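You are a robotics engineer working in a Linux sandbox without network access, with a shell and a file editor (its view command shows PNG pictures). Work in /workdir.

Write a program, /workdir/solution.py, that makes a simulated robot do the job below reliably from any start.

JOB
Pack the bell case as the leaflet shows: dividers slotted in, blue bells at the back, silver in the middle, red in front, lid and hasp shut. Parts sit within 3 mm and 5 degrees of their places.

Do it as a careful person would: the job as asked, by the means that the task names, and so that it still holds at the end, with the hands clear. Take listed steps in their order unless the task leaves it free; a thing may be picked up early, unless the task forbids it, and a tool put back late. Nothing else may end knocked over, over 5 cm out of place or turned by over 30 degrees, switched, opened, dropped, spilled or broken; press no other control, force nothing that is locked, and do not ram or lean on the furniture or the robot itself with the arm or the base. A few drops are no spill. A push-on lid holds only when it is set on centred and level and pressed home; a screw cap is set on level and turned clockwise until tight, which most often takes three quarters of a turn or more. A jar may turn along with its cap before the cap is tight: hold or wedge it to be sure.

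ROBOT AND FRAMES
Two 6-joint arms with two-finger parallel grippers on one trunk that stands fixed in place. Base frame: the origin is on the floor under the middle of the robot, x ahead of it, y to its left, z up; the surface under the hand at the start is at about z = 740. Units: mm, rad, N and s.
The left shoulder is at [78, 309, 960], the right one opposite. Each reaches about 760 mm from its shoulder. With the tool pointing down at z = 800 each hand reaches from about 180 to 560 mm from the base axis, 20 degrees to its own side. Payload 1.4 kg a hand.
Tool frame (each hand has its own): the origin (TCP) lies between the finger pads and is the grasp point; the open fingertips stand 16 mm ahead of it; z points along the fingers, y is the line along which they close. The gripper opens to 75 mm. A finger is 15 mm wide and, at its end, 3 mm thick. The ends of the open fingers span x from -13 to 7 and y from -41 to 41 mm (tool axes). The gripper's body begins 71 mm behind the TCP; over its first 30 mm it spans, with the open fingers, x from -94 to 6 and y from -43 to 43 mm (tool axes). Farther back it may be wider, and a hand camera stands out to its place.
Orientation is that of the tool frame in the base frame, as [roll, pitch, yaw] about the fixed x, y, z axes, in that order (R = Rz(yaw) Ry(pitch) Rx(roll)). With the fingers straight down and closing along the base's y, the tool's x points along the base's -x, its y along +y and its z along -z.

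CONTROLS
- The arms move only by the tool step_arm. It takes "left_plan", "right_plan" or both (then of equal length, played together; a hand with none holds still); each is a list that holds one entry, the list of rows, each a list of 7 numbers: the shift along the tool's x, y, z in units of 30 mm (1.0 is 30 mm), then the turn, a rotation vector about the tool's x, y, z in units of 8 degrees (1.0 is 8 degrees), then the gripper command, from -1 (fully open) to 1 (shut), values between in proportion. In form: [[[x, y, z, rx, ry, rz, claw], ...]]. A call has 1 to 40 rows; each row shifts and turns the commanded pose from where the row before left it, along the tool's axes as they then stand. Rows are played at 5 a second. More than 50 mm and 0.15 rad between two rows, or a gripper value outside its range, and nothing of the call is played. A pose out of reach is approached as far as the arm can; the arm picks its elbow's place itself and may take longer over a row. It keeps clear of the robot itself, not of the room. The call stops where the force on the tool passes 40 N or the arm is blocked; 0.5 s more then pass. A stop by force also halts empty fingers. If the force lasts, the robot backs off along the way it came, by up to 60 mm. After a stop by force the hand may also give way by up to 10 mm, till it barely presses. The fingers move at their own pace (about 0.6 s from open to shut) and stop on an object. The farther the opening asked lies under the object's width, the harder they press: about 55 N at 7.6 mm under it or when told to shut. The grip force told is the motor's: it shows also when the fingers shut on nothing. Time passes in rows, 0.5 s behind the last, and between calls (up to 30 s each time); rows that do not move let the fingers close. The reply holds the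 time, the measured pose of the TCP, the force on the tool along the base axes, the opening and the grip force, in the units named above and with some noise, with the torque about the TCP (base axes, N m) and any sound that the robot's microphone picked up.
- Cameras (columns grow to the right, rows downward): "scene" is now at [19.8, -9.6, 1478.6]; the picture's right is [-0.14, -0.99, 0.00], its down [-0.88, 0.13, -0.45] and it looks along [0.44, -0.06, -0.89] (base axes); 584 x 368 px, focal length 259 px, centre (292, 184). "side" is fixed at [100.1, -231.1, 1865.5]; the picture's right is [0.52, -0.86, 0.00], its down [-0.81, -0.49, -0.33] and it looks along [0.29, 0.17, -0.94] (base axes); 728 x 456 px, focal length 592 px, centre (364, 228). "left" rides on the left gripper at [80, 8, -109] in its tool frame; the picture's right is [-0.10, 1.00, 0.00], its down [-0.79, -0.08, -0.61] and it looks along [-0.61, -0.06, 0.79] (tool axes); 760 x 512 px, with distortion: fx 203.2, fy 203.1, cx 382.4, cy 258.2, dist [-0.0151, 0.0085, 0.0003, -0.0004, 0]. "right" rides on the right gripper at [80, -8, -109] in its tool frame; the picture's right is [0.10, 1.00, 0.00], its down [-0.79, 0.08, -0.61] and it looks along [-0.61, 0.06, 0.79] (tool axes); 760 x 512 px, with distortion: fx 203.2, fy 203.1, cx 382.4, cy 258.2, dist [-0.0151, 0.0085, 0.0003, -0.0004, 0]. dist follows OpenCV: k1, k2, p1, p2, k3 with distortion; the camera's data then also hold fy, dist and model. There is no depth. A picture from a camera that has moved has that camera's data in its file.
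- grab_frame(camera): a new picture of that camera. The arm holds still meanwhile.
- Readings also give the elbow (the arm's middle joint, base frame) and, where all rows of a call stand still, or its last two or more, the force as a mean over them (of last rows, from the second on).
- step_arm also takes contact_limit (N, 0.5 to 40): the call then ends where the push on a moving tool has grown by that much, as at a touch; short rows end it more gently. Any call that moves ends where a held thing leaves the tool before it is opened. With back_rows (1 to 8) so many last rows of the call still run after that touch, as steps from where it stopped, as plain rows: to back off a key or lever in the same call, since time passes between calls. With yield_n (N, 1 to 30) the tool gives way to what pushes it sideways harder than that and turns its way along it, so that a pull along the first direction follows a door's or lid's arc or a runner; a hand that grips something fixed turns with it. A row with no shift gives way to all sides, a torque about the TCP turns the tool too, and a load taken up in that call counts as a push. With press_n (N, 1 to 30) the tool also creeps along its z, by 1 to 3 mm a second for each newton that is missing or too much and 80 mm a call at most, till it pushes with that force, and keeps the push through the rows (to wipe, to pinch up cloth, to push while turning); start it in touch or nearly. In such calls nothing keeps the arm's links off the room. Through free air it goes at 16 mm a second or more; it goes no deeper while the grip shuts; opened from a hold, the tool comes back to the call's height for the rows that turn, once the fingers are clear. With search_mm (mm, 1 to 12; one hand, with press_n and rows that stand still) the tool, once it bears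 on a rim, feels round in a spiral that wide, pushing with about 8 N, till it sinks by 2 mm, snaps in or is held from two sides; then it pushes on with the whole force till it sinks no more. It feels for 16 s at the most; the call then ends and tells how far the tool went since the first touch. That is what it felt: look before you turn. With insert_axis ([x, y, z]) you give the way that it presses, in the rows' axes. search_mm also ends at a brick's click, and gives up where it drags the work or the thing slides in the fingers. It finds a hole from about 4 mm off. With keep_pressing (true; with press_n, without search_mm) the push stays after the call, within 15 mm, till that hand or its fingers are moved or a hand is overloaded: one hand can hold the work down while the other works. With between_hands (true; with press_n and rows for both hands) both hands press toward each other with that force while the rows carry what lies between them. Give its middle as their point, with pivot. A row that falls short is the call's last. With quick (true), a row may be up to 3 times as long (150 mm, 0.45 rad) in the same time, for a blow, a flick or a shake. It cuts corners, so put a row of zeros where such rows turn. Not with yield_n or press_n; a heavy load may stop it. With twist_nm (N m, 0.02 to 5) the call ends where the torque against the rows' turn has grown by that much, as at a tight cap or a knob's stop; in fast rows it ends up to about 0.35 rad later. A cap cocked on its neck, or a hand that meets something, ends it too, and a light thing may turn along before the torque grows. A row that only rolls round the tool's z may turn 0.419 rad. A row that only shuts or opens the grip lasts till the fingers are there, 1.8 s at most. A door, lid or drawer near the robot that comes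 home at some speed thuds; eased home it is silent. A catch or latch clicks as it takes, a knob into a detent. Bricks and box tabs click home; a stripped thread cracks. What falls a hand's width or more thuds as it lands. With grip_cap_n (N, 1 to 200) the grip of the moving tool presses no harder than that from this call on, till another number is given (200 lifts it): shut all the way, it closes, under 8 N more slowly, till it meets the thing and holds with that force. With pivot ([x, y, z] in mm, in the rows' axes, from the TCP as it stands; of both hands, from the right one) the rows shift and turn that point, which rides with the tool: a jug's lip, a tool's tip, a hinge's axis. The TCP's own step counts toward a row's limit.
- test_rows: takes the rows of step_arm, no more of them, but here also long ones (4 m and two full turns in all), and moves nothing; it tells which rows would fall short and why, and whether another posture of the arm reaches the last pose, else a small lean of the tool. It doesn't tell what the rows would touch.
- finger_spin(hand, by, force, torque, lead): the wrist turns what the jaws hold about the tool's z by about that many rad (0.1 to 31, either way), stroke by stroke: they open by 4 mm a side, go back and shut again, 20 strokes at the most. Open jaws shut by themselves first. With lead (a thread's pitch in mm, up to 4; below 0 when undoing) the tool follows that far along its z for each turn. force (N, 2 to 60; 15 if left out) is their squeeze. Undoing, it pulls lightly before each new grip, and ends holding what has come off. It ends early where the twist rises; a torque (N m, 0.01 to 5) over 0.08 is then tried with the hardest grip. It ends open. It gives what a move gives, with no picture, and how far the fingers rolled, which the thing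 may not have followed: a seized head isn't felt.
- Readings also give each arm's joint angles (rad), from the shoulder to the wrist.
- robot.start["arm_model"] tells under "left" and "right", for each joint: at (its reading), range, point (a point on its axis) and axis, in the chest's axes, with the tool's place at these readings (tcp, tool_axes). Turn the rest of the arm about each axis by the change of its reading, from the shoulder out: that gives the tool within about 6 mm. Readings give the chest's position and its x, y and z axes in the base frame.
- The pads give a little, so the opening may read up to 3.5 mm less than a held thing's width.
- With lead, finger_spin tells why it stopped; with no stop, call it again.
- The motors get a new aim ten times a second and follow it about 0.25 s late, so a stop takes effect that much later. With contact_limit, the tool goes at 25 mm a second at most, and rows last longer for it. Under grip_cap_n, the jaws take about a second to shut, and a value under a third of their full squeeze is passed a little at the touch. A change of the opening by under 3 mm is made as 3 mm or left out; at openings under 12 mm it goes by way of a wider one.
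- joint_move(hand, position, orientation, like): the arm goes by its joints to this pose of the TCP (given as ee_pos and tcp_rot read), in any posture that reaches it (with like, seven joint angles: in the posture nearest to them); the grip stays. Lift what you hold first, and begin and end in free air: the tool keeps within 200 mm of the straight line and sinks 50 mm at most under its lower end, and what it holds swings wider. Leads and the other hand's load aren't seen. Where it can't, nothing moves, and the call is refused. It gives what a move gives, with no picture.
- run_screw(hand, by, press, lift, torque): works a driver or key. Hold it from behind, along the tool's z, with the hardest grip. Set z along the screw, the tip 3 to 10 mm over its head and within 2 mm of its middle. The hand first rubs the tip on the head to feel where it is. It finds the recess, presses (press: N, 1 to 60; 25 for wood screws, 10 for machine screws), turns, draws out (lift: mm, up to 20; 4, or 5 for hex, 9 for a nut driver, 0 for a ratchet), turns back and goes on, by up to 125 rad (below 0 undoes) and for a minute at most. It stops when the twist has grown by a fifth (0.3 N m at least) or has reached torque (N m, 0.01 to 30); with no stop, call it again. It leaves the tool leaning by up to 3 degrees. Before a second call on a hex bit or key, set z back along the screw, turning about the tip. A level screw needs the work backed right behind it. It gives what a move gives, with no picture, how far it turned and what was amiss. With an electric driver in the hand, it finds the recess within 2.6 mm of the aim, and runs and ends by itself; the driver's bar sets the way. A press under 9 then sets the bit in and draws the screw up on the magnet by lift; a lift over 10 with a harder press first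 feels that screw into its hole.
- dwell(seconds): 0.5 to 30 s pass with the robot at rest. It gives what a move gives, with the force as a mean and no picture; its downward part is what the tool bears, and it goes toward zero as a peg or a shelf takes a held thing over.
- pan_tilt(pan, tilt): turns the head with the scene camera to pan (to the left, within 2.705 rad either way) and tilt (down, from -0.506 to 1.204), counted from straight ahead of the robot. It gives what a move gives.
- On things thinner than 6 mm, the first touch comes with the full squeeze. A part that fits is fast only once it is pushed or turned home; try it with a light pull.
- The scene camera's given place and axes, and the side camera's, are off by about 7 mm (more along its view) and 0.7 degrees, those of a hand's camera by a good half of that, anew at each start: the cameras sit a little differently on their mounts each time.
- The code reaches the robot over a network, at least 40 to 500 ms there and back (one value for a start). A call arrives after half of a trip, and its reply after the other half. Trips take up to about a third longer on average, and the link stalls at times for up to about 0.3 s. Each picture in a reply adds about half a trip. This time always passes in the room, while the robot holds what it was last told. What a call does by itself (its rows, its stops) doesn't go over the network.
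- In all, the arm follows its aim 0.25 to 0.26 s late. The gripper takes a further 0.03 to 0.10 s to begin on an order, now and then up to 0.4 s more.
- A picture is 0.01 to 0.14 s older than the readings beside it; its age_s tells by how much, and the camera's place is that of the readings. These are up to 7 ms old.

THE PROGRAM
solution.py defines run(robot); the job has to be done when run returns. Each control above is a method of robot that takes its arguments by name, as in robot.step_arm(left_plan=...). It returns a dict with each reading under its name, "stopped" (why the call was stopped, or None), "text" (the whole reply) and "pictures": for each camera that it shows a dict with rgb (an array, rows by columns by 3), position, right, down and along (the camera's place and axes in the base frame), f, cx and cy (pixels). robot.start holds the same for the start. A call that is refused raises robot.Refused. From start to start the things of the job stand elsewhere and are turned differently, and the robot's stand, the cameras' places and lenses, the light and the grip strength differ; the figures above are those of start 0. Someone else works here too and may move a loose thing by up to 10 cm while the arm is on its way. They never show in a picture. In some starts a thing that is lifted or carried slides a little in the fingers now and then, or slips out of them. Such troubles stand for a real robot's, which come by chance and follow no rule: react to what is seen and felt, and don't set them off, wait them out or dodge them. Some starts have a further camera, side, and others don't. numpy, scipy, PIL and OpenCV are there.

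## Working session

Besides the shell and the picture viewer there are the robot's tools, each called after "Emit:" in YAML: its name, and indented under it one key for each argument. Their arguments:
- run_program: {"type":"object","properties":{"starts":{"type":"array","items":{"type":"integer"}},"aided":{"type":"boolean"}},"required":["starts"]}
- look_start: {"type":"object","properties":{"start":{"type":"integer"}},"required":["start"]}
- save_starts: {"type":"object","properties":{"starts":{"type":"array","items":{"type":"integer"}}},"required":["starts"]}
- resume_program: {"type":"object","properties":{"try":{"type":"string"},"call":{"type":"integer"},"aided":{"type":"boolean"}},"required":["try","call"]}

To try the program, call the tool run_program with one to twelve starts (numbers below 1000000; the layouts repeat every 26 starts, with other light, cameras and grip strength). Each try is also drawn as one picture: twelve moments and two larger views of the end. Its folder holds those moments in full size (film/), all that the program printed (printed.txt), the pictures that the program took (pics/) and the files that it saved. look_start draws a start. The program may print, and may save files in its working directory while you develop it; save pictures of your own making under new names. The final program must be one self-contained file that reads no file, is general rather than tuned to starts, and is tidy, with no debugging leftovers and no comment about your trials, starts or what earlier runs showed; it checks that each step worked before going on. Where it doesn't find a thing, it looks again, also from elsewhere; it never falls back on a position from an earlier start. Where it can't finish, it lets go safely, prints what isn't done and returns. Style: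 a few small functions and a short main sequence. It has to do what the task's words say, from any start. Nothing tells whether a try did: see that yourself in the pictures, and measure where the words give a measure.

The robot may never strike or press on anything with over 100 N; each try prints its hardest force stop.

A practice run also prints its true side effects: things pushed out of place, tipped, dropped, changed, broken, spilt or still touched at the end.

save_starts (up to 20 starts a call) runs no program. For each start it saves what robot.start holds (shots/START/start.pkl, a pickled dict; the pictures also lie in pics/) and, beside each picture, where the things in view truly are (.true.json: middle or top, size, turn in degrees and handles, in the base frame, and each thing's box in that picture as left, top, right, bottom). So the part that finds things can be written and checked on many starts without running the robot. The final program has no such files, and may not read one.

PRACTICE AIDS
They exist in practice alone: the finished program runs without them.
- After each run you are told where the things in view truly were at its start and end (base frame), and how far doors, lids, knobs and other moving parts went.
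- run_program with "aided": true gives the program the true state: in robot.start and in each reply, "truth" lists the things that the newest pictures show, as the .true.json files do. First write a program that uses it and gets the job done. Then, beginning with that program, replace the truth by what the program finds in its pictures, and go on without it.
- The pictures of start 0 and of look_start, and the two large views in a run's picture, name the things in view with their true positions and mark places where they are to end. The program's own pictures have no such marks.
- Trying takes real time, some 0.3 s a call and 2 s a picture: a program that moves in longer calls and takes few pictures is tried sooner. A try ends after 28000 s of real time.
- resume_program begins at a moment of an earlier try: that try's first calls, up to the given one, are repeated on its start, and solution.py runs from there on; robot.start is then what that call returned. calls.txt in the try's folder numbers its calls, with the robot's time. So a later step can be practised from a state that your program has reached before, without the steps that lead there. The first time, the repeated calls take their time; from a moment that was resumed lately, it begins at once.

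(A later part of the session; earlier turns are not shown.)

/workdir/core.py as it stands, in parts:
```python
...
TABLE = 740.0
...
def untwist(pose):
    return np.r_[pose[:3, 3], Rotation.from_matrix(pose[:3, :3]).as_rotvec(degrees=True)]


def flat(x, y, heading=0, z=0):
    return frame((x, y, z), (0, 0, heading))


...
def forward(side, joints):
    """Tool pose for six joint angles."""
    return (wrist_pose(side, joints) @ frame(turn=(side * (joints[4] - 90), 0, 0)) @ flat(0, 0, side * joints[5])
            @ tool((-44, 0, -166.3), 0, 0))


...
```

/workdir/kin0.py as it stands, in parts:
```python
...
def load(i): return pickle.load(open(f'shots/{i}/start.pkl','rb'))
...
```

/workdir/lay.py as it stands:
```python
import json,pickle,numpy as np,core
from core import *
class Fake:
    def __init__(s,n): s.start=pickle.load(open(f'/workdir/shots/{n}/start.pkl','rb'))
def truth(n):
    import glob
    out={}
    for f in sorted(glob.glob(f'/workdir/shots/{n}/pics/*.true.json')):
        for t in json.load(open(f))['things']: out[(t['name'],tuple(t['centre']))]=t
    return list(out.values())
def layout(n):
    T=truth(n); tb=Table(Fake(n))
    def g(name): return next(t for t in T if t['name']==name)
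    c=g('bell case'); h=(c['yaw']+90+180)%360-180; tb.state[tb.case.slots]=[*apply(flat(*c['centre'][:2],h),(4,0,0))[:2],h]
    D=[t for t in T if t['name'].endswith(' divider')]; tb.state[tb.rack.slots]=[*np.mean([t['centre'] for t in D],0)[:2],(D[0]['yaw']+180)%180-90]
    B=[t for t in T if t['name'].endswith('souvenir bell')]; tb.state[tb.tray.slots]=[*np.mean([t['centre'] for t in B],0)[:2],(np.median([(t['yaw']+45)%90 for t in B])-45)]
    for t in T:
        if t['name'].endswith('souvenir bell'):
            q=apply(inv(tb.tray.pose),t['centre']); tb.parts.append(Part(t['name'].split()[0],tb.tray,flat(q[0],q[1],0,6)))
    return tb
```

```bash
cd /workdir && cat t25.py t28.py t30.py; ls runs | tail -20; ls runs/050*; ls looks_*
```

```text
"""collects every look and spot of a logged run: t25.py rundir... -> looks_<run>.pkl"""
import sys,dev,pickle,io,contextlib,importlib.util,numpy as np
for d in sys.argv[1:]:
    sp=importlib.util.spec_from_file_location('sol',d+'/solution.py'); S=importlib.util.module_from_spec(sp); sp.loader.exec_module(S)
    R=dev.Replay(d); R._last={'text':'','left_force':0,'right_force':0}; out=[]
    def note(*w):
        L=sys._getframe(1).f_locals
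        if w[0]=='look':
            a=L['arm']; out.append(dict(n=R.n,arm=a.name,thing=w[2],match=w[3],joints=a.joints.copy(),meas=S.twist(np.array(w[4]))@L['guess'],guess=L['guess'],load=a.load and a.load.kind,
                state=L['self'].state.copy(),cov=L['self'].cov.copy(),fix=a.fix.copy(),caller=sys._getframe(2).f_code.co_name))
        if w[0]=='spot': out.append(dict(n=R.n,spot=w[1],place=w[2],match=w[3]))
        if w[0]=='TROUBLE': out.append(dict(n=R.n,trouble=str(w[1])))
    S.note=note
    try:
        with contextlib.redirect_stdout(io.StringIO()): S._run(R)
    except IndexError: print('ran out',R.n)
    pickle.dump(out,open('looks_%s.pkl'%d.split('/')[-1],'wb')); print(d,len(out),R.n,len(R.L),flush=True)
import pickle,glob,sys,numpy as np
from core import *
np.set_printoptions(precision=1,suppress=True,linewidth=200)
D={f[-6:-4]:[l for l in pickle.load(open(f,'rb')) if 'meas' in l] for f in sorted(glob.glob('looks_049*.pkl'))}
SL={'case':slice(12,15),'rack':slice(15,18),'tray':slice(18,21)}
def doubt(sl,mm,deg):
    e=np.zeros(21); e[sl]=mm**2,mm**2,deg**2; return np.diag(e)
def sim(L,prior=1.5,nz=(0.8,0.25),walk=0,rule='old',head=(9,1.5),first=1.0,wt=(0.2,0.1),show=False):
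    x=L[0]['state'].copy(); P=np.diag([prior**2]*12+[head[0]**2,head[0]**2,head[1]**2]*3); seen=set(); last=None; out=[]; fix={}
    for l in L:
        side=1 if l['arm']=='left' else -1; own=slice(0,6) if side>0 else slice(6,12); sl=SL[l['thing']]
        f=lambda s: inv(forward(side,l['joints']+s[own]))@flat(*s[sl],TABLE)
        g=f(x); N=np.diag([nz[0]]*3+[nz[1]]*3)**2
        H=np.stack([untwist(f(x+0.01*e)@inv(g))/0.01 for e in np.eye(21)],1)
        err=untwist(l['meas']@inv(g)); sur=err@inv(H@P@H.T+N)@err
        k=l['arm'][0].upper()+l['thing'][0]; e=norm((inv(l['meas'])-inv(g))[:3,3])
        hand=fix.get(side,np.eye(4))@forward(side,l['joints']+x[own]); ef=norm((flat(*x[sl],TABLE)@inv(l['meas'])-hand)[:3,3]); ALL.append((sur,norm(err/(4,4,4,1.5,1.5,1.5)),k in seen))
        if k!=last: out.append((k,e,sur,k in seen,ef))
        last=k; A=np.zeros(21); A[own]=1; A=np.diag(A)
        P=P+A*walk**2
        if rule=='old': P=P+(doubt(sl,20,8) if sur>20 else doubt(sl,*wt))
        if rule=='first': P=P+(A*first**2 if k not in seen else doubt(sl,20,8) if sur>20 else doubt(sl,*wt))
        if rule=='both': P=P+(doubt(sl,20,8)*0.1+A*first**2 if sur>20 else doubt(sl,*wt))
        seen.add(k)
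        K=P@H.T@inv(H@P@H.T+N); x=x+K@err; P=P-K@H@P
        fix[side]=flat(*x[sl],TABLE)@inv(l['meas'])@inv(forward(side,l['joints']+x[own]))
    if show: print(' '.join('%s%.0f(%.0f)'%o[:3] for o in out))
    return out
ALL=[]
def rep(**k):
    ALL.clear()
    O=[o for n,L in D.items() if n!='72' for o in sim(L,**k)]
    a=np.array([o[1] for o in O if o[3]]); s=np.array([o[2] for o in O if o[3]]); b=np.array([o[1:3] for o in O if not o[3] and o[0] in('Lt','Rc')])
    print(k,'later: rms %.2f'%np.sqrt((a**2).mean()),np.sort(a)[-5:],'sur>20: %d'%(s>20).sum(),'| first cross rms %.1f'%np.sqrt((b[:,0]**2).mean()),np.sort(b[:,0])[-4:],'| with fix rms %.2f'%np.sqrt(np.mean([o[4]**2 for o in O if o[3]])),np.sort([o[4] for o in O if o[3]])[-4:],'| all',np.percentile([a[:2] for a in ALL if a[2]],(50,95,99,100),0).T.ravel(),flush=True)

rep()
for nz in ((2,0.8),(2,0.5),(3,0.8),(2,1.2),(3,1.2)): rep(prior=2,nz=nz)
rep(prior=2,nz=(2,0.8),wt=(0.5,0.15)); rep(prior=2.5,nz=(2,0.8));rep(prior=1.5,nz=(2,0.8))
import pickle,sys,numpy as np,dev
from core import *
from scipy.optimize import least_squares
np.set_printoptions(precision=1,suppress=True,linewidth=200)
L=[l for l in pickle.load(open('looks_050_start72.pkl','rb')) if 'meas' in l]
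st=dev.read('runs/050_start72')[0][2]; print({k:v for k,v in st.items() if 'chest' in k or 'joint' in k})
T={'case':flat(408,-9,-20,TABLE)@flat(4,0),'tray':flat(385,-290,0,TABLE),'rack':flat(412,263,7,TABLE)}
for arm,side in (('right',-1),('left',1)):
    M=[l for l in L if l['arm']==arm][:8 if side<0 else 60:1 if side<0 else 6]
    def res(o): return np.array([untwist(inv(forward(side,l['joints']+o))@T[l['thing']]@inv(l['meas'])) for l in M])
    o=least_squares(lambda o:(res(o)/(2,2,2,.8,.8,.8)).ravel(),np.zeros(6)).x; print(arm,o)
    for l,r,r0 in zip(M,res(o),res(0*o)): print(l['n'],l['thing'],l['joints'],r,r0)
049_start76
049_start77
049_start78
049_start79
049_start80
049_start81
049_start82
049_start83
050_start72
050_start84
050_start85
050_start86
050_start87
050_start88
050_start89
050_start90
050_start91
050_start92
050_start93
050_start94
runs/050_start72:
calls.txt
film
film.png
log.pkl
notes.txt
pics
printed.txt
solution.py

runs/050_start84:
calls.txt
film
film.png
log.pkl
notes.txt
pics
printed.txt
solution.py

runs/050_start85:
calls.txt
film
film.png
log.pkl
notes.txt
pics
printed.txt
solution.py

runs/050_start86:
calls.txt
film
film.png
log.pkl
notes.txt
pics
printed.txt
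solution.py

runs/050_start87:
calls.txt
film
film.png
log.pkl
notes.txt
pics
printed.txt
solution.py

runs/050_start88:
calls.txt
film
film.png
log.pkl
notes.txt
pics
printed.txt
solution.py

runs/050_start89:
calls.txt
film
film.png
log.pkl
notes.txt
pics
printed.txt
solution.py

runs/050_start90:
calls.txt
film
film.png
log.pkl
notes.txt
pics
printed.txt
solution.py

runs/050_start91:
calls.txt
film
film.png
log.pkl
notes.txt
pics
printed.txt
solution.py

runs/050_start92:
calls.txt
film
film.png
log.pkl
notes.txt
pics
printed.txt
solution.py

runs/050_start93:
calls.txt
film
film.png
log.pkl
notes.txt
pics
printed.txt
solution.py

runs/050_start94:
calls.txt
film
film.png
log.pkl
notes.txt
pics
printed.txt
solution.py
looks_049_start72.pkl
looks_049_start73.pkl
looks_049_start74.pkl
looks_049_start75.pkl
looks_049_start76.pkl
looks_049_start77.pkl
looks_049_start78.pkl
looks_049_start79.pkl
looks_049_start80.pkl
looks_049_start81.pkl
looks_049_start82.pkl
looks_049_start83.pkl
looks_050_start72.pkl
```

```bash
cd /workdir && cat src/30_vision.py; cat build.py; cat sub.py
```

```text
# ---------------------------------------------------------------- vision

GAMMA = 2.2


def sample(image, pixels):
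    """An image's values at a two-dimensional array of pixels."""
    return cv2.remap(image, np.float32(pixels), None, cv2.INTER_LINEAR, borderMode=cv2.BORDER_REPLICATE)


class View:
    """A picture with its camera's pose and lens."""

    def __init__(self, picture):
        self.light = cv2.GaussianBlur(np.asarray(picture['rgb'], np.float32) ** GAMMA, (0, 0), 0.6)
        self.image = self.light ** (1 / GAMMA)
        level = self.image.mean(2, keepdims=True) + 40
        dx, dy = (cv2.Sobel(self.image, cv2.CV_32F, *order) / 4 / level for order in ((1, 0), (0, 1)))
        xx, xy, yy = (dx * dx).sum(2), (dx * dy).sum(2), (dy * dy).sum(2)
        self.grain = np.dstack([xx - yy, 2 * xy]) / (xx + yy + 0.1 ** 2)[..., None]
        self.focal = np.array([picture['f'], picture.get('fy', picture['f'])])
        self.centre = np.array([picture['cx'], picture['cy']]) - 0.5
        self.dist = picture.get('dist', np.zeros(5))
        self.pose = frame(picture['position'])
        self.pose[:3, :3] = Rotation.from_matrix(np.c_[picture['right'], picture['down'], picture['along']]).as_matrix()

    def pixels(self, points):
        local = apply(inv(self.pose), points)
        x, y = (local[..., i] / np.maximum(local[..., 2], 1) for i in (0, 1))
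        k1, k2, p1, p2, _ = self.dist
        r = np.minimum(x * x + y * y, 6)
        bulge = 1 + k1 * r + k2 * r * r
        return np.stack([x * bulge + 2 * p1 * x * y + p2 * (r + 2 * x * x),
                         y * bulge + 2 * p2 * x * y + p1 * (r + 2 * y * y)], -1) * self.focal + self.centre

    def colours(self, pixels):
        return sample(self.image, pixels)

    def shows(self, points, blocks=()):
        pixels = self.pixels(points)
        inside = ((pixels > 3) & (pixels < np.array(self.image.shape[1::-1]) - 4)).all(1)
        return inside & ~hidden(self.pose[:3, 3], points, blocks)

    def across(self, edges):
        """Pixels of edge samples, and their normals toward the named side."""
        pixels = self.pixels(edges[:, 0])
        normals = unit(self.pixels(edges[:, 0] + 0.5 * edges[:, 1]) - pixels)[:, ::-1] * (1, -1)
        toward = ((self.pixels(edges[:, 0] + 0.5 * edges[:, 2]) - pixels) * normals).sum(1)
        return pixels, normals * np.where(toward < 0, -1, 1)[:, None]

    def steps(self, pixels, normals, changes, radius):
        """Offsets and strengths of the clearest colour steps along each normal."""
        offsets = np.arange(-radius - 1, radius + 1.01, 0.5)
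        rays = pixels[:, None] + offsets[:, None] * normals[:, None]
        light = sum(sample(self.light, rays + k * normals[:, None, ::-1] * (1, -1)) for k in (-1.5, 0, 1.5)) / 3
        profile = light ** (1 / GAMMA)
        rise = (profile[:, 2:] - profile[:, :-2])[:, 1:-1]
        size = norm(light[:, 2:] - light[:, :-2], axis=2)
        before, here, after = size[:, :-2], size[:, 1:-1], size[:, 2:]
        where = offsets[2:-2] + 0.25 * np.clip((before - after) / np.minimum(before - 2 * here + after, -1e-6), -1, 1)
        peak = (here >= before) & (here > after) & ((rise * changes[:, None]).sum(2) >= 0)
        contrast = (norm(rise, axis=2) / (profile[:, 2:-2].mean(2) + 40)) ** 2
        strength = peak * contrast / (contrast + 0.12 ** 2)
        best = np.argsort(-strength, 1)[:, :3 + int(radius) // 5]
        return np.take_along_axis(where, best, 1), np.take_along_axis(strength, best, 1)


def fit(view, shape, pose_at, size, blocks, starts=150):
    """Lays a shape's edges onto the picture; returns the best x and how well it matches (0 to 1).

    pose_at(x) is the shape's pose for `size` unknowns x, each expected to be about 0 +- 1.
    shape(eye) gives its edges and boxes; blocks are other boxes that hide it.
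    """
    x, chance = np.zeros(size), np.random.default_rng(0)
    for scatter, count, widths in ((1, starts, (4, 3, 3, 2, 2, 1.5, 1.5, 1, 1, 0.7)),
                                   (0.2, starts // 5 + 1, (2, 2, 1.5, 1, 1, 0.7)), (0, 1, (1, 0.7, 0.7, 0.7))):
        pose = pose_at(x)
        local, own = shape(apply(inv(pose), view.pose[:3, 3]))
        local = local[view.shows(apply(pose, local[:, 0]), placed(pose, own) + list(blocks))]
        if len(local) < 8:
            return x, 0.0
        pixels, normals = view.across(moved(pose, local))
        slopes = np.stack([((view.pixels(apply(pose_at(x + 0.01 * e), local[:, 0])) - pixels) * normals).sum(1) / 0.01
                           for e in np.eye(size)], 1)
        radius = min(55, 4 + 3 * scatter * np.percentile(norm(slopes, axis=1), 75))
        where, strength = view.steps(pixels, normals, local[:, 3], radius)
        where = where + (slopes @ x)[:, None]
        squares = (slopes[:, :, None] * slopes[:, None]).reshape(len(slopes), -1)
        tries = x + scatter * chance.normal(size=(count, size)) * (np.arange(count) > 0)[:, None]
        for width in widths:
            weights = strength * np.exp(-0.5 * ((where - (tries @ slopes.T)[..., None]) / width) ** 2)
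            aims, weights = where[np.arange(len(where)), weights.argmax(2)], weights.max(2)
            tries = np.linalg.solve((weights @ squares).reshape(count, size, size) + np.eye(size),
                                    ((weights * aims) @ slopes)[..., None])[..., 0]
        best = (weights.sum(1) - 0.5 * (tries ** 2).sum(1)).argmax()
        x = tries[best]
    return x, weights[best].sum() / max(len(local), 45)


def grid(x, y, reach_x, reach_y, step, z=TABLE):
    return np.array(list(product(x + np.arange(-reach_x, reach_x + 1, step),
                                 y + np.arange(-reach_y, reach_y + 1, step), [z])), float)


def peaks(found, apart, count):
    """The best of some rows (score, x, y, ...) that lie apart from each other."""
    found, best = np.array(found), []
    while len(found) and len(best) < count:
        best.append(found[found[:, 0].argmax()])
        found = found[norm(found[:, 1:3] - best[-1][1:3], axis=1) > apart]
    return best


def table_cues(view):
    """Maps, from 0 to 1, of the colours that mark each thing, judged against the table's own colour."""
    wood = np.median(view.colours(view.pixels(grid(500, 130, 200, 430, 10)[None]))[0], 0)
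    red, green, blue = np.log((view.image + 8) / (wood + 8)).transpose(2, 0, 1)
    felt = (green - red > 0.2) & (blue - green < 0.12) & (green < -0.2)
    lining = (red - green > 0.25) & (blue - green > 0.1)
    rim = cv2.morphologyEx(red - blue, cv2.MORPH_TOPHAT, np.ones((5, 5))) * (cv2.blur(green, (7, 7)) > -0.6)
    return {'rack': cv2.morphologyEx(np.float32(felt), cv2.MORPH_CLOSE, np.ones((11, 11))),
            'case': np.float32(0.6 * ((red - green > 0.1) & (green < -0.3)) + 0.4 * lining),
            'tray': cv2.dilate(np.clip(rim / 0.12, 0, 1), np.ones((2, 2)))}


def search_table(view, cue, marks, surround):
    """Some (x, y, heading) at which many marks fall on the cue and few of their surround."""
    cue = cv2.GaussianBlur(cue, (0, 0), 1)

    def match(places, headings):
        scores = [sample(cue, view.pixels(places[:, None] + apply(flat(0, 0, heading), points))).mean(1) * weight
                  for heading in headings for points, weight in ((marks, 1), (surround, -0.7))]
        scores = np.add(scores[::2], scores[1::2])
        return np.c_[scores.max(0), places[:, :2], headings[scores.argmax(0)]]

    return [max(map(tuple, match(grid(x, y, 14, 14, 2), heading + np.arange(-8, 9))))[1:]
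            for score, x, y, heading in peaks(match(grid(420, 70, 220, 530, 10), np.arange(-56, 57, 8)), 50, 4)
            if score > 0.2]


def likeness(view, pose, blocks, shifts=np.zeros((1, 3))):
    """How well the picture's grain runs along the outline of a bell, for each shift of its pose."""
    edges = moved(pose, bell_outline(apply(inv(pose), view.pose[:3, 3])))
    edges = edges[view.shows(edges[:, 0], blocks)]
    if len(edges) < 30:
        return np.zeros(len(shifts))
    u, v = view.across(edges)[1].T
    grain = sample(view.grain, view.pixels(edges[:, 0] + shifts[:, None]))
    return (grain * np.c_[u * u - v * v, 2 * u * v]).sum((1, 2)) / max(len(edges), 90)


def search_bells(view, stands, step, blocks):
    """Scores and poses of likely bells, best first; each of the stands is shifted by up to half a step."""
    shifts, poses, found = grid(0, 0, step / 2 - 1, step / 2 - 1, step / 13, 0), [], []
    for pose in stands:
        scores = likeness(view, pose, blocks, shifts)
        poses.append(frame(shifts[scores.argmax()]) @ pose)
        found.append((scores.max(), *apply(poses[-1], BELL_MIDDLE)[:2], len(found)))
    return [(score, poses[int(index)]) for score, _, _, index in peaks(found, 15, 30)]


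def blueness(colours):
    return np.log((colours[..., 2] + 8) / (colours[..., 0] + 8))


def skirt_blueness(view, pose, blocks):
    """The blueness at the points of a bell's skirt that the camera sees."""
    eye = apply(inv(pose), view.pose[:3, 3])
    angles = np.arctan2(eye[1], eye[0]) + np.linspace(-1, 1, 9)
    skirt = apply(pose, [np.r_[np.interp(z, BELL_Z, BELL_R) * np.array([np.cos(a), np.sin(a)]), z]
                         for z in np.r_[3:10:2, 17:26:2, 31:36:2] for a in angles])
    return blueness(view.colours(view.pixels(skirt[None])))[0, view.shows(skirt, blocks)]


def bell_colour(samples):
    """A bell's colour from the blueness of its skirt, counted from that of the table."""
    low, high = np.percentile(np.r_[samples, 0], (15, 85))
    note('colour', low, high, len(samples))
    return 'silver' if max(high, -low) < 0.43 else 'blue' if high > -low else 'red'


import glob,sys,ast,re
src=''.join(open(f).read() for f in sorted(glob.glob('/workdir/src/*.py'))).rstrip()+'\n'
open('/workdir/core.py','w').write(src)
def clean(src):
    drop=set()
    for node in ast.walk(ast.parse(src)):
        if (isinstance(node,ast.Expr) and isinstance(node.value,ast.Call) and getattr(node.value.func,'id','')=='note'
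                or isinstance(node,ast.FunctionDef) and node.name=='note'):
            drop|=set(range(node.lineno,node.end_lineno+1))
    out=''.join(l for i,l in enumerate(src.splitlines(True),1) if i not in drop)
    return re.sub(r'\n{4,}','\n\n\n',out)
mode=sys.argv[1] if len(sys.argv)>1 else ''
if mode=='final': open('/workdir/solution.py','w').write(clean(src))
if mode=='dev':
    extra=open(sys.argv[2]).read() if len(sys.argv)>2 else ''
    open('/workdir/solution.py','w').write(src+'\n\nimport sys; sys.path.insert(0,"/workdir"); import dev\n'+extra+'\n_run=run\ndef run(robot):\n    dev.hook(globals()); _run(dev.Logged(robot))\n')
def sub(p,a,b):
    p='/workdir/src/'+[f for f in __import__('os').listdir('/workdir/src') if f.startswith(str(p))][0]
    s=open(p).read(); assert s.count(a)==1,(p,a,s.count(a)); open(p,'w').write(s.replace(a,b))
def between(p,a,b,new):
    p='/workdir/src/'+[f for f in __import__('os').listdir('/workdir/src') if f.startswith(str(p))][0]
    s=open(p).read(); assert s.count(a)==1,(p,a,s.count(a)); i=s.index(a); j=s.index(b,i) if b else len(s); open(p,'w').write(s[:i]+new+s[j:])
```

```bash
cd /workdir && head -70 runs/050_start72/notes.txt | cut -c1-170; python3 t30.py
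```

```text
  4 spot case [406.9 -17.2 -20.7] 0.66
  4 spot case [532.2 -62.3 -18.9] 0.23
  4 spot case [406.9 -17.3 -20.6] 0.66
  4 spot case [586.0 -80.4 -19.5] 0.32
  4 spot rack [410.9 255.3   6.2] 0.62
  4 spot rack [370.0 250.7   6.5] 0.42
  4 spot rack [404.9 309.7   6.5] 0.33
  4 spot rack [410.9 255.2   6.2] 0.62
  4 spot tray [ 378.5 -294.0   -0.5] 0.54
  4 spot tray [ 424.7 -294.4   -0.3] 0.32
  4 spot tray [ 300.8 -293.4   -0.6] 0.27
  4 spot tray [385.0 -59.9  -1.4] 0.20
  4 travel right 1 19.12 15
  6 calibrate 0.74 [-1.7  0.4 -0.7  0.3 -0.1  0.0]
  6 travel right 1 33.17 15
  8 calibrate 0.61 [-1.4  0.4 -0.8  0.2 -0.2  0.0]
  8 travel right 1 32.92 15
 10 calibrate 0.69 [-1.6  0.2 -0.7  0.2 -0.1 -0.0]
 10 travel right 1 33.44 15
 12 look right tray 0.47 [-1.0  3.5 12.4 -0.6  5.7 -3.4] 8.68
 12 colour 0.47 1.07 108
 12 bell blue 0.67 [-73.6 -75.2]
 12 colour -0.76 -0.35 108
 12 bell red 0.65 [-75.2   0.2]
 12 colour 0.32 0.88 108
 12 bell blue 0.64 [ 3.3 75.6]
 12 colour 0.06 0.20 108
 12 bell silver 0.59 [3.3 0.2]
 12 colour -0.79 -0.51 108
 12 bell red 0.59 [  1.8 -75.2]
 12 colour 0.04 0.10 108
 12 bell silver 0.51 [-73.6  74.1]
 12 colour 0.25 0.81 108
 12 bell blue 0.50 [77.2  0.2]
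 12 colour -0.76 -0.45 108
 12 bell red 0.49 [77.1 75.6]
 12 colour 0.00 0.22 108
 12 bell silver 0.49 [ 77.2 -75.1]
 12 colour -0.73 0.11 108
 12 bell red 0.36 [61.8 69.5]
 12 colour 0.10 0.19 108
 12 bell silver 0.32 [198.7  17.2]
 12 colour -0.35 -0.05 108
 12 bell silver 0.27 [ 43.3 158.7]
 12 colour -0.36 -0.05 33
 12 bell silver 0.26 [ 58.7 169.5]
 12 colour 0.11 0.69 108
 12 bell blue 0.25 [-10.5  69.4]
 12 colour -0.18 0.20 108
 12 bell silver 0.23 [ 181.8 -162.9]
 12 colour 0.11 0.14 108
 12 bell silver 0.23 [192.5 155.6]
 12 colour -0.57 0.11 84
 12 bell red 0.23 [-92.1   0.2]
 12 colour 0.07 0.11 93
 12 bell silver 0.23 [-92.1  67.9]
 12 colour 0.05 0.12 108
 12 bell silver 0.22 [ 58.7 -69.0]
 12 colour 0.20 0.21 108
 12 bell silver 0.21 [200.2 -93.6]
 12 colour -0.10 0.03 108
 12 bell silver 0.21 [144.9  24.8]
 12 colour -0.77 0.09 108
 12 bell red 0.21 [ 18.7 -93.6]
 12 colour -0.21 0.20 108
 12 bell silver 0.21 [ 200.2 -125.9]
 12 colour -0.37 -0.04 108
 12 bell silver 0.21 [-45.9 194.1]
 12 colour -0.11 0.17 108
 12 bell silver 0.21 [195.6  80.2]
{'left_joint angles': [0.784, 0.323, 0.0, 1.487, 1.325, 1.573, 0.78], 'right_joint angles': [-0.826, 0.059, 0.0, 1.812, 1.262, 1.581, -0.817], 'chest position': [-0.1, -0.2, 960.0], 'chest axes': [[1.0, 0.0, 0.0], [0.0, 1.0, 0.0], [0.0, 0.0, 1.0]]}
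right [ 2.  -2.9  2.7 -4.   1.8  4.4]
12 tray [  1.4 -16.6 124.2  47.   90.7   1.9] [ 0.1 -7.7 -9.5 -0.2 -1.4  0.3] [-3.5  0.2 -9.5  0.4 -5.7  2.9]
184 case [ 51.1  31.9  82.8  62.  112.7  66.9] [ 9.   1.4  2.8 -0.6  0.4  0.9] [10.5 14.6 -8.4 -4.4 -2.7  5. ]
186 tray [-14.4  -7.6 127.6  42.6  84.3 -15.9] [  3.1 -12.1  -7.5   0.   -1.7  -0. ] [-1.7 -5.6 -7.3  2.1 -5.4  2.1]
199 case [ 50.4  29.7  82.9  64.2 112.5  66.9] [ 9.   1.5  2.5 -0.6  0.6  0.9] [10.5 14.4 -8.2 -4.4 -2.6  5. ]
left [-1.6  1.1 -1.   2.  -2.2  0.5]
17 rack [ 11.9  -5.5 126.4  35.1  97.6  16.7] [ 0.1 -1.5  1.7  0.8 -0.3 -0.4] [ 4.1  1.   2.5  1.6  2.4 -2.1]
45 case [ 42.3  48.4  65.6  54.6  78.6 -69.4] [ 3.2 -1.  -0.6  0.2  0.7  0. ] [12.8 -5.3  2.4  2.5 -0.4 -2.4]
65 rack [ 11.   30.5 102.9  43.2  87.1 -74. ] [-1.7  1.7 -1.6 -0.5  0.  -0.1] [ 3.8 -3.2  2.2  2.  -1.4 -2.3]
107 rack [  7.8  17.8 113.7  42.7  76.6 -76.9] [-1.1  1.5 -0.1 -0.3  0.1  0.1] [ 3.1 -2.8  1.3  1.8 -1.5 -2.4]
134 case [46.2 47.5 67.5 49.7 98.3 24. ] [ 3.   0.   0.1  0.1 -0.3  0.2] [ 7.   8.2  4.6  0.7  2.6 -1.5]
165 case [39.8 42.2 76.5 45.6 96.7 17.2] [ 1.3  1.1 -0.3  0.  -0.1 -0. ] [ 6.   8.3  3.6  1.   2.7 -1.8]
```

```bash
cd /workdir && cat ov.py; grep -n "look right" runs/050_start72/notes.txt | cut -c1-150; cat t7.py
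```

```text
"""replays a run with core.py and draws the fitted edges: ov.py rundir call,call,... [crop] [scale]"""
import sys,dev,core,ba,numpy as np,cv2,importlib.util
d=sys.argv[1]; want=[int(x) for x in sys.argv[2].split(',')]; crop=tuple(map(int,sys.argv[3].split(','))) if len(sys.argv)>3 else (200,60,560,330); sc=int(sys.argv[4]) if len(sys.argv)>4 else 2
sp=importlib.util.spec_from_file_location('sol',d+'/solution.py'); S=importlib.util.module_from_spec(sp); sp.loader.exec_module(S)
R=dev.Replay(d); ims={}; of=S.fit
def fit(view,shape,pose_at,size,blocks,*a,**k):
    x,q=of(view,shape,pose_at,size,blocks,*a,**k)
    if R.n in want:
        T=pose_at(x); e,own=shape(S.apply(S.inv(T),view.pose[:3,3])); P=S.apply(T,e[:,0]); P=P[view.shows(P,S.placed(T,own)+list(blocks))]
        class V: rgb=next(iter(R.L[R.n][2]['pictures'].values()))['rgb']
        first=R.n not in ims
        ims[R.n]=ba.overlay(V,view.pixels(P),None,sc,(0,255,0) if first else (0,255,255),ims.get(R.n),1.4)
    return x,q
S.fit=fit
def note(*w):
    if R.n>max(want): raise IndexError
S.note=note
R._last={"text":"","left_force":0,"right_force":0}
try: S._run(R)
except IndexError: pass
ba.save('v/a.png',[ims[n][crop[1]*sc:crop[3]*sc,crop[0]*sc:crop[2]*sc] for n in want if n in ims],2 if len(want)<5 else 3)
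20: 12 look right tray 0.47 [-1.0  3.5 12.4 -0.6  5.7 -3.4] 8.68
198:184 look right case 0.62 [-31.5   3.6  -1.9   0.8   1.1  -0.7] 34.96
200:186 look right tray 0.39 [-1.6 -0.0  0.9 -0.2  0.7  0.1] 0.86
227:199 look right case 0.61 [-26.0  13.9   9.0   0.1   0.4  -1.1] 12.04
"""offline dry run of the whole job: t7.py seed jitter layouts...  (kinematics only; reports the least true room per step)"""
import sys,core
from lay import *
np.set_printoptions(precision=0,suppress=True)
REAL_LOW=np.array([-148.0,-88,25,-88,2,-118]); 
RISE=core.rise_over
def rise(tb,arm,place,*a):
    RISE(tb,arm,place,*a); r=tb.room(arm,[arm.pose],hand_points(arm.gap)); q=apply(inv(place),arm.pose[:3,3])
    if r<8 or abs(q[1])>45 or q[0]<-100: print('   rise',arm.name,place[:2,3],a[1],'room %.0f'%r,q,np.degrees(np.arctan2(*(inv(place)@arm.pose)[1::-1,0]*-1)).round())
def dry(n,rng,jit):
    tb=layout(n); moved=''
    if jit:
        th=[tb.case,tb.rack,tb.tray][rng.integers(3) if jit>1 else 0]; old=tb.state.copy()
        while True:
            a=rng.uniform(0,6.28); d=rng.uniform(40,100)*np.array([np.cos(a),np.sin(a)]); tb.state[:]=old; tb.state[th.slots]+=[*d,0]
            pts=apply(th.pose,th.bare[0][:,0]); other=[box((-h,-k,0),(h,k,99),t.pose) for t,h,k in ((tb.case,86,95),(tb.rack,90,100),(tb.tray,120,120)) if t is not th]
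            if clearance(pts,other)>10 and pts[:,0].min()>255: break
        moved='%s%s'%(th.name,d)
    tb.parts+=[Part(kind, tb.rack, flat(x, 0, 90, TRAY_FLOOR)) for kind, x in (('long', 60), ('long', 20), ('short', -20), ('short', -60))]
    log=[]; cur=[None]
    def follow(s,poses,touching=False,**o):
        for p in poses:
            j=s.solve(p); sl=min((j-REAL_LOW).min(),(JOINT_HIGH-j).min())
            pts=hand_points(s.opening); far=pts[pts[:,2]<-30]; P=np.r_[apply(p,far),apply(wrist_pose(s.side,j),WRIST_MOTOR+(6,0,0))]
            ob=tb.obstacles(); c=clearance(P,[b for b in ob if not any(b is x for x in BODY)]) if cur[0] not in ('lid',) else 99
            log.append((cur[0],sl,c,clearance(P,BODY),j[2]))
            s.joints=s.aim=j
    Arm.follow=follow
    Arm.settle=lambda s,goal,*a: follow(s,[goal])
    def grip(s,o,f=200): s.opening=o; s.gap=max(o,25 if f==10 else 0 if cur[0]=='hasp' else 1.5 if cur[0][0] in 'lh' or cur[0].startswith('sh') else 11)
    Arm.grip=grip; Table.miscolours=lambda *a:False; Arm.view=lambda s:None; Table.look=lambda s,a,t: t.usual_match.update({a:1}); Table.measure=lambda *a,**k:0.6
    Arm.reaches=lambda s,poses: s.slack(poses)>-3 and clearance(np.concatenate([apply(p,hand_points(0)) for p in poses]),BODY)>-12
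    def mh(t,a): t.hasp=80 if not hasattr(t,'seen') else 0; t.seen=1
    core.measure_hasp=mh; plans=[]
    core.note=lambda *w: plans.append((cur[0],w[1][0],w[2],w[4])) if w[0]=='plan' else None
    core.rise_over=rise
    tb.robot._last={'text':'','left_force':0,'right_force':0}
    tb.tray.usual_match[tb.right]=1
    for a in tb.arms: a.joints=a.aim=a.solve(tool((240,480*a.side,960),0,0))
    steps=[('%s%d'%(k[:3] if k in COLOURS else k,i+1),pack,i+1) for i,(k,p) in enumerate(PLACES)]+[('review',review),('lid',close_lid),('hasp',close_hasp),('end',withdraw)]
    out=[]
    for name,f,*a in steps:
        cur[0]=name
        try: f(tb,*a)
        except Trouble as e: out.append('%s:TROUBLE %s'%(name,e)); break
        m=np.array([l[1:] for l in log if l[0]==name]).min(0)
        if m[0]<2 or m[1]<3 or m[2]<-3 or m[3]<36: out.append('%s[j%.0f c%.0f b%.0f e%.0f]%s'%(name,*m,''.join(' %s%d:%.0f'%(p[1],p[3],p[2]) for p in plans if p[0]==name)))
    print(n,moved,'|',' '.join(out),flush=True)
rng=np.random.default_rng(int(sys.argv[1]))
for n in sys.argv[3:]: dry(int(n),rng,int(sys.argv[2]))
```

```bash
cd /workdir && python3 ov.py runs/050_start72 12,184,186,199 180,60,580,400 2 && grep -n "def tray_shape" -A14 src/20_shapes.py
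```

```text
Trouble: out of reach for the right arm
Trouble: out of reach for the right arm
82:def tray_shape():
83-    edges = [ring(119.8, 119.8, 13.6, (-1, 0, 1)), ring(119.8, 119.8, 0, LIGHTER), ring(115.3, 115.3, 13.6, (1, 0, -1)),
84-             ring(115.3, 115.3, TRAY_FLOOR, (-1, -1, -1))]
85-    return np.concatenate(edges), walls(119.8, 119.8, 13.6, 4.5)
86-
87-
88-def divider_shape(half):
89-    """A divider lies along x, with the origin in the middle of its lower edge."""
90-    top = DIVIDER_HEIGHT
91-    edges = [line((3 - half, s * 1.25, top), (half - 3, s * 1.25, top), (0, -s, 0), REDDER) for s in (1, -1)]
92-    for e, s in product((1, -1), (1, -1)):
93-        edges.append(line((e * half, s * 1.25, 3), (e * half, s * 1.25, top - 3), (-e, -s, 0), REDDER))
94-    return np.concatenate(edges), [box((-half, -1.25, 0), (half, 1.25, top))]
95-
96-
```

View /workdir/v/a.png

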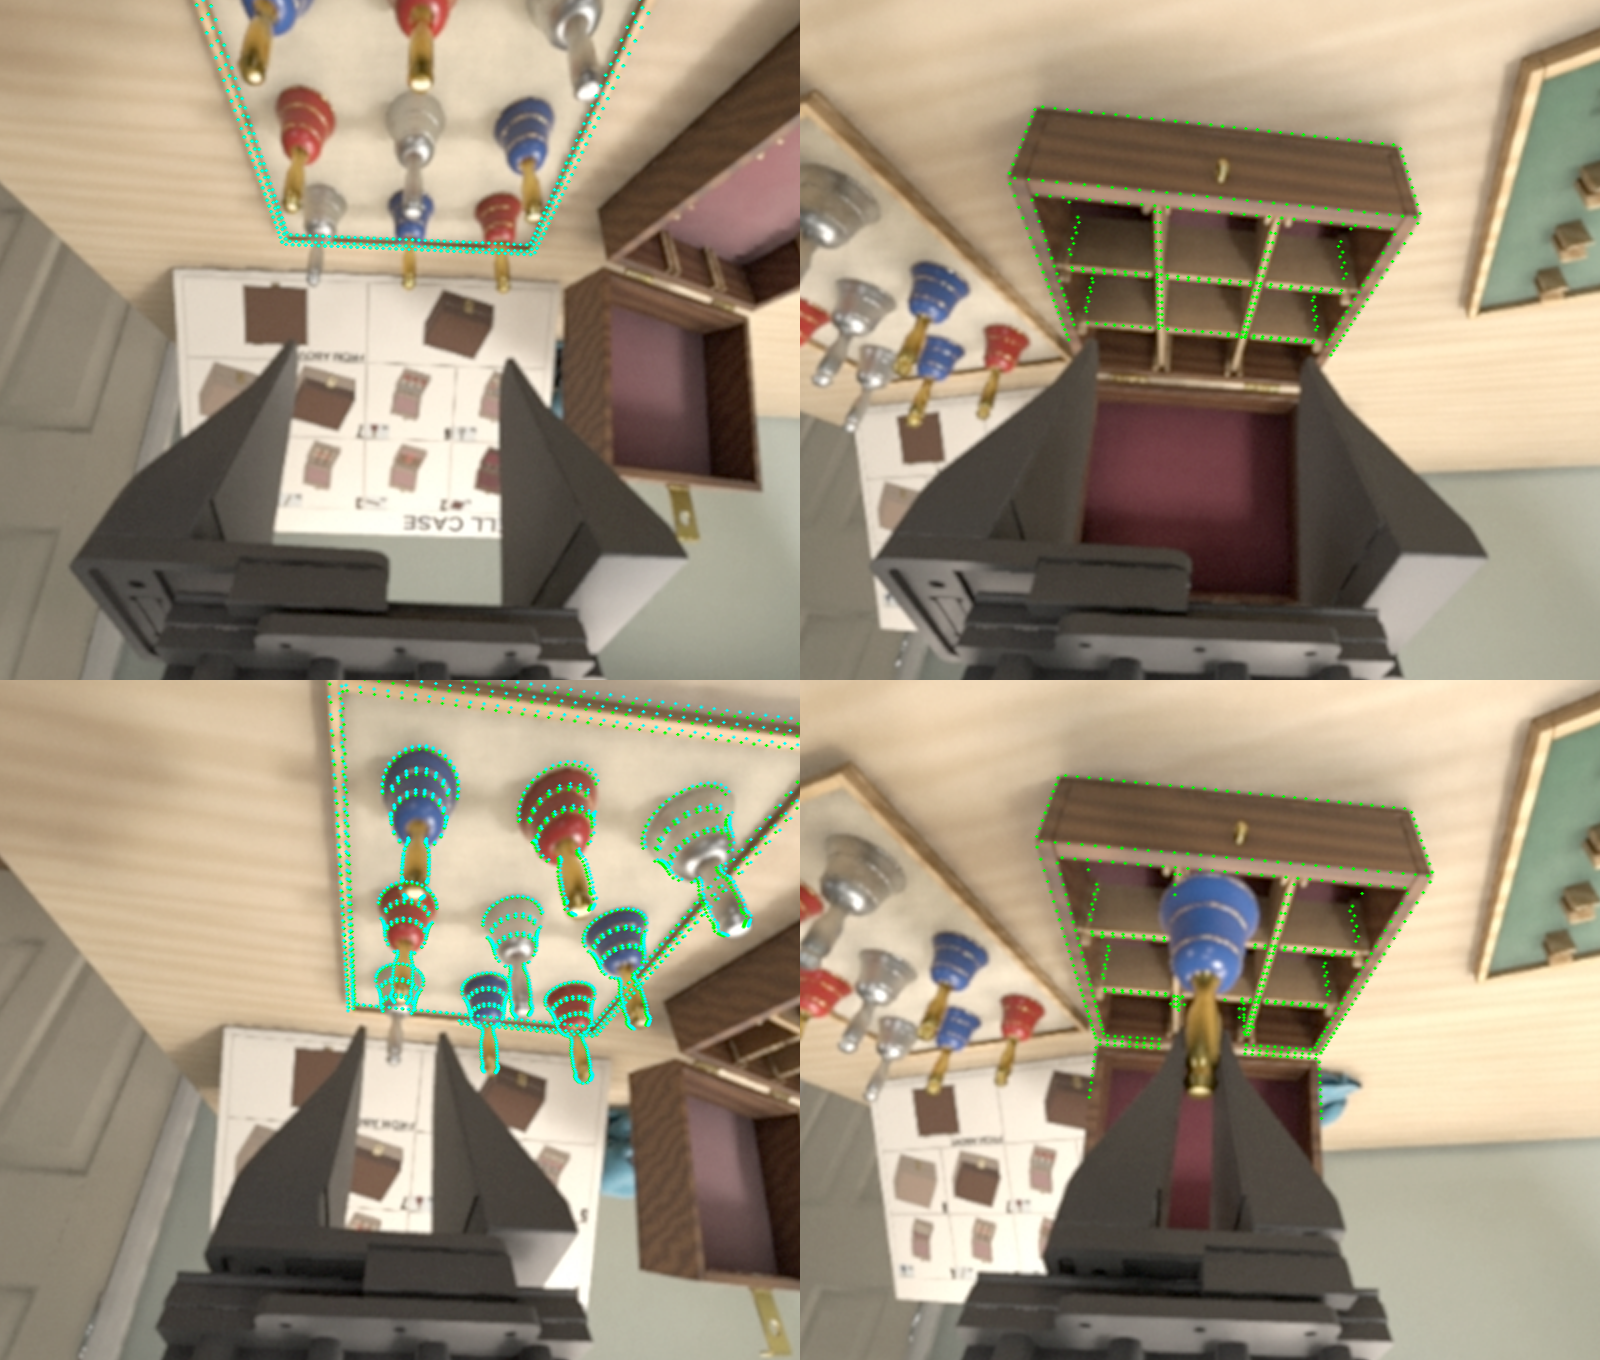

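```bash
cd /workdir && cat > t31.py <<'E'
import pickle,glob,sys,numpy as np
from core import *
np.set_printoptions(precision=1,suppress=True,linewidth=200)
SL={'case':slice(12,15),'rack':slice(15,18),'tray':slice(18,21)}
def doubt(sl,mm,deg):
    e=np.zeros(21); e[sl]=mm**2,mm**2,deg**2; return np.diag(e)
def sim(L,tag):
    x=L[0]['state'].copy(); P=np.diag([4.]*12+[81,81,2.25]*3); last=None; out=[]; fix={}
    for l in L:
        side=1 if l['arm']=='left' else -1; own=slice(0,6) if side>0 else slice(6,12); sl=SL[l['thing']]
        f=lambda s: inv(forward(side,l['joints']+s[own]))@flat(*s[sl],TABLE)
        g=f(x); N=np.diag([2,2,2,.8,.8,.8])**2
        H=np.stack([untwist(f(x+0.01*e)@inv(g))/0.01 for e in np.eye(21)],1)
        err=untwist(l['meas']@inv(g)); sur=err@inv(H@P@H.T+N)@err
        k=l['arm'][0].upper()+l['thing'][0]
        hand=fix.get(side,np.eye(4))@forward(side,l['joints']+x[own]); ef=norm((flat(*x[sl],TABLE)@inv(l['meas'])-hand)[:3,3])
        if k!=last: out.append('%s%.0f(%.0f)'%(k,ef,sur))
        last=k
        P=P+(doubt(sl,20,8) if sur>20 else doubt(sl,.5,.15))
        K=P@H.T@inv(H@P@H.T+N); x=x+K@err; P=P-K@H@P
        fix[side]=flat(*x[sl],TABLE)@inv(l['meas'])@inv(forward(side,l['joints']+x[own]))
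    print(tag,' '.join(out[:20]),x[12:15],x[18:])
for f in ['looks_050_start72.pkl']+sorted(glob.glob('looks_049*.pkl')):
    L=[l for l in pickle.load(open(f,'rb')) if 'meas' in l]
    first=next((l for l in L if l['arm']=='right' and l['thing']=='case'),None)
    sim(L,f[-6:-4]+' now  ')
    if first: sim(L[:1]+[first]+L[1:],'   early')
E
python3 t31.py
```

```text
72 now   Rt13(9) Lr8(2) Lc6(1) Lr4(2) Lc5(4) Lr2(1) Lc4(1) Lr2(1) Lc5(1) Lr2(1) Lc3(0) Rc32(35) Rt6(1) Rc3(2) [438.4 -11.  -19.8] [ 406.7 -291.2    0.1]
   early Rt13(9) Rc31(19) Lr8(2) Lc28(9) Lr8(6) Lc5(5) Lr2(1) Lc4(1) Lr2(1) Lc6(1) Lr2(0) Lc3(0) Rc2(6) Rt10(5) Rc3(3) [422.9   0.4 -17.6] [ 402.1 -277.9    1.7]
72 now   Rt12(8) Lr8(2) Lc7(1) Lr5(2) Lc4(3) Lr2(1) Lc4(1) Lr2(1) Lc6(1) Lr2(0) Lc3(0) Rt4(2) Rc38(45) Lc36(27) Rc30(31) Lc29(25) Rc26(23) Lc22(18) Rc8(8) Lc1(3) [425.    1.6 -17. ] [ 399.4 -281.1    2.3]
   early Rt12(8) Rc33(24) Lr8(2) Lc36(15) Lr9(6) Lc6(5) Lr3(1) Lc4(1) Lr2(1) Lc5(1) Lr2(0) Lc2(0) Rt7(5) Rc10(8) Lc4(1) Rc3(7) Lc1(1) Rc8(14) Lc0(1) Rc6(3) [425.1   4.6 -16.6] [ 400.6 -279.     2.5]
73 now   Rt9(3) Lr8(2) Lc6(1) Lr1(1) Lc2(1) Lr3(1) Lc2(1) Lr3(1) Lc3(0) Lr1(1) Lc4(0) Lt6(3) Lc3(0) Rt4(2) Rc6(4) Rt2(0) Rc1(0) Rt1(0) Rc4(2) Rt5(4) [357.9 124.6   1.8] [ 353.7 -166.7    1.4]
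   early Rt9(3) Rc12(3) Lr8(2) Lc5(1) Lr1(1) Lc2(1) Lr3(1) Lc2(1) Lr3(1) Lc3(0) Lr1(1) Lc4(0) Lt6(4) Lc4(0) Rt3(2) Rc4(1) Rt2(0) Rc1(0) Rt1(0) Rc4(2) [358.  124.6   1.7] [ 353.7 -166.8    1.4]
74 now   Rt7(4) Lr11(1) Lc8(3) Lr2(1) Lc3(2) Lr3(2) Lc5(1) Lr3(1) Lc5(0) Lr3(1) Lc4(0) Rt4(2) Rc19(15) Rt9(8) Rc6(0) Rt8(12) Rc9(0) Rt2(1) Rc4(1) Rt5(5) [410.1 -37.1  -4.4] [ 368.8 -305.3   -1.7]
   early Rt7(4) Rc15(5) Lr11(1) Lc17(6) Lr4(3) Lc4(2) Lr2(2) Lc5(1) Lr3(1) Lc5(0) Lr2(1) Lc4(0) Rt8(3) Rc7(4) Rt8(8) Rc6(0) Rt8(12) Rc9(0) Rt2(1) Rc4(1) [410.  -37.   -4.4] [ 368.8 -305.1   -1.7]
75 now   Rt20(10) Lr18(2) Lc15(2) Lr1(1) Lc3(1) Lr2(1) Lc4(0) Lr2(1) Lc4(0) Lr1(1) Lc3(0) Rt9(6) Rc9(6) Rt6(5) Rc4(1) Lt8(8) Lc6(2) Rt3(1) Rc3(1) Rt3(2) [407.6  65.3   9.9] [ 335.9 -200.8   -1.6]
   early Rt20(10) Rc30(10) Lr18(2) Lc5(1) Lr1(1) Lc2(1) Lr2(1) Lc4(0) Lr2(1) Lc4(0) Lr1(1) Lc3(0) Rt10(3) Rc4(2) Rt6(5) Rc4(1) Lt8(8) Lc6(2) Rt2(1) Rc3(1) [407.6  65.3   9.9] [ 336.  -200.9   -1.6]
76 now   Rt17(3) Lr22(2) Lc5(0) Lr1(1) Lc4(2) Lr1(1) Lc4(0) Lr1(1) Lc4(1) Lr3(1) Lc3(1) Lt21(9) Lc3(1) Lt5(6) Lc2(0) Rt8(8) Rc11(4) Lt4(5) Lc3(0) Rt3(3) [389.5 198.3 -22.5] [341.9 -73.8   2.6]
   early Rt17(3) Rc13(3) Lr22(2) Lc16(5) Lr3(2) Lc5(3) Lr1(1) Lc4(0) Lr1(1) Lc4(1) Lr3(2) Lc3(1) Lt7(6) Lc2(1) Lt5(7) Lc2(0) Rt9(6) Rc9(1) Lt4(5) Lc3(0) [389.5 198.4 -22.5] [341.9 -73.8   2.6]
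77 now   Rt20(3) Lr14(3) Lc13(2) Lr5(3) Lc3(1) Lr3(2) Lc4(1) Lr3(2) Lc6(1) Lr4(5) Lc5(0) Lt12(5) Lc3(1) Rt3(1) Rc3(2) Rt3(2) Rc4(1) Rt2(1) Rc2(1) Rt2(1) [440.2  75.3   0. ] [ 383.8 -241.4   -0.2]
   early Rt20(3) Rc11(2) Lr14(3) Lc7(2) Lr6(3) Lc3(1) Lr3(2) Lc4(1) Lr3(2) Lc6(1) Lr4(5) Lc5(0) Lt5(4) Lc3(1) Rt3(2) Rc4(1) Rt3(3) Rc4(1) Rt2(1) Rc2(1) [440.3  75.3   0. ] [ 383.8 -241.5   -0.2]
78 now   Rt9(1) Lr7(2) Lc7(1) Lr3(1) Lc4(1) Lr3(1) Lc4(1) Lr1(1) Lc6(1) Lr1(1) Lc5(0) Lt11(6) Lc4(1) Rt5(4) Rc12(3) Rt3(3) Lt6(7) Lc4(1) Rt2(1) Rc6(4) [454.6  62.8   4.7] [ 392.2 -225.6    3.1]
   early Rt9(1) Rc6(1) Lr7(2) Lc8(1) Lr3(1) Lc4(1) Lr3(1) Lc4(1) Lr1(1) Lc6(1) Lr1(1) Lc5(0) Lt7(6) Lc5(1) Rt5(5) Rc10(1) Rt3(3) Lt6(7) Lc4(1) Rt2(1) [454.4  63.1   4.7] [ 392.1 -225.3    3.1]
79 now   Rt11(3) Lr10(2) Lc11(2) Lr2(1) Lc2(1) Lr2(0) Lc2(0) Lr2(1) Lc2(0) Lr2(3) Lc5(0) Lt16(6) Lc4(1) Lt3(3) Lc2(0) Rt8(7) Rc9(4) Lt2(2) Lc4(0) Rt5(3) [388.3 176.6   2.5] [ 344.7 -130.3   -3.2]
   early Rt11(3) Rc9(2) Lr10(2) Lc10(3) Lr3(2) Lc2(2) Lr2(0) Lc2(0) Lr2(1) Lc1(0) Lr2(3) Lc5(0) Lt9(7) Lc4(1) Lt4(4) Lc3(0) Rt5(5) Rc7(2) Lt2(2) Lc4(0) [388.3 176.6   2.5] [ 344.7 -130.3   -3.2]
80 now   Rt12(1) Lr9(2) Lc12(4) Lr3(2) Lc3(1) Lr1(0) Lc2(0) Lr2(1) Lc7(1) Lr2(0) Lc3(0) Rt2(1) Rc14(2) Rt1(0) Rc2(0) Rt4(4) Rc3(1) Rt1(0) Rc3(1) Rt4(3) [440.2 -34.6   6.2] [ 382.8 -297.3    0.5]
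   early Rt12(1) Rc8(1) Lr9(2) Lc8(3) Lr3(2) Lc3(1) Lr1(0) Lc2(1) Lr2(1) Lc7(1) Lr2(0) Lc3(0) Rt3(2) Rc7(0) Rt1(0) Rc2(0) Rt4(4) Rc3(1) Rt1(0) Rc3(1) [440.3 -34.6   6.2] [ 382.9 -297.3    0.5]
81 now   Rt5(0) Lr20(6) Lc10(2) Lr3(0) Lc2(0) Lr2(0) Lc2(0) Lr2(0) Lc1(0) Lr2(0) Lc1(0) Lt7(4) Lc4(1) Lt4(2) Lc1(1) Rt5(3) Rc5(2) Lt1(2) Lc3(0) Rt3(2) [434.  126.2 -21.2] [ 384.9 -141.5    0.1]
   early Rt5(0) Rc9(1) Lr20(6) Lc9(2) Lr2(0) Lc2(0) Lr2(0) Lc2(0) Lr2(0) Lc1(0) Lr2(0) Lc1(0) Lt5(4) Lc4(1) Lt4(3) Lc3(1) Rt4(3) Rc3(0) Lt1(2) Lc3(0) [433.8 126.4 -21.2] [ 384.8 -141.3    0.1]
82 now   Rt16(3) Lr14(2) Lc8(1) Lr4(2) Lc4(2) Lr3(2) Lc3(0) Lr3(2) Lc4(0) Lr2(5) Lc7(0) Lt9(9) Lc6(0) Lt3(3) Lc2(0) Rt2(1) Lt3(4) Rt1(1) Lc2(1) Lt4(4) [516.3 167.    7.1] [ 443.1 -115.7   -4.2]
   early Rt16(3) Rc9(2) Lr14(2) Lc10(2) Lr5(1) Lc4(2) Lr3(2) Lc2(0) Lr3(2) Lc4(0) Lr3(5) Lc7(0) Lt8(9) Lc6(0) Lt3(3) Lc2(0) Rt2(1) Lt3(3) Rt1(1) Lc2(1) [516.2 167.1   7.1] [ 443.1 -115.6   -4.2]
83 now   Rt12(3) Lr22(5) Lc16(4) Lr5(3) Lc5(4) Lr4(2) Lc2(1) Lr4(3) Lc3(1) Lr3(3) Lc5(0) Lt29(15) Lc6(1) Lt5(3) Lc5(0) Lt2(3) Lc4(0) Lt3(2) Lc4(0) Rt3(3) [465.9 160.6  13.7] [ 434.6 -110.9    6.4]
   early Rt12(3) Rc15(5) Lr22(5) Lc28(15) Lr5(2) Lc6(6) Lr4(2) Lc1(1) Lr4(3) Lc2(0) Lr3(3) Lc5(0) Lt11(7) Lc6(1) Lt5(3) Lc5(0) Lt2(3) Lc5(0) Lt3(2) Lc4(0) [465.9 160.6  13.7] [ 434.5 -110.9    6.4]
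```

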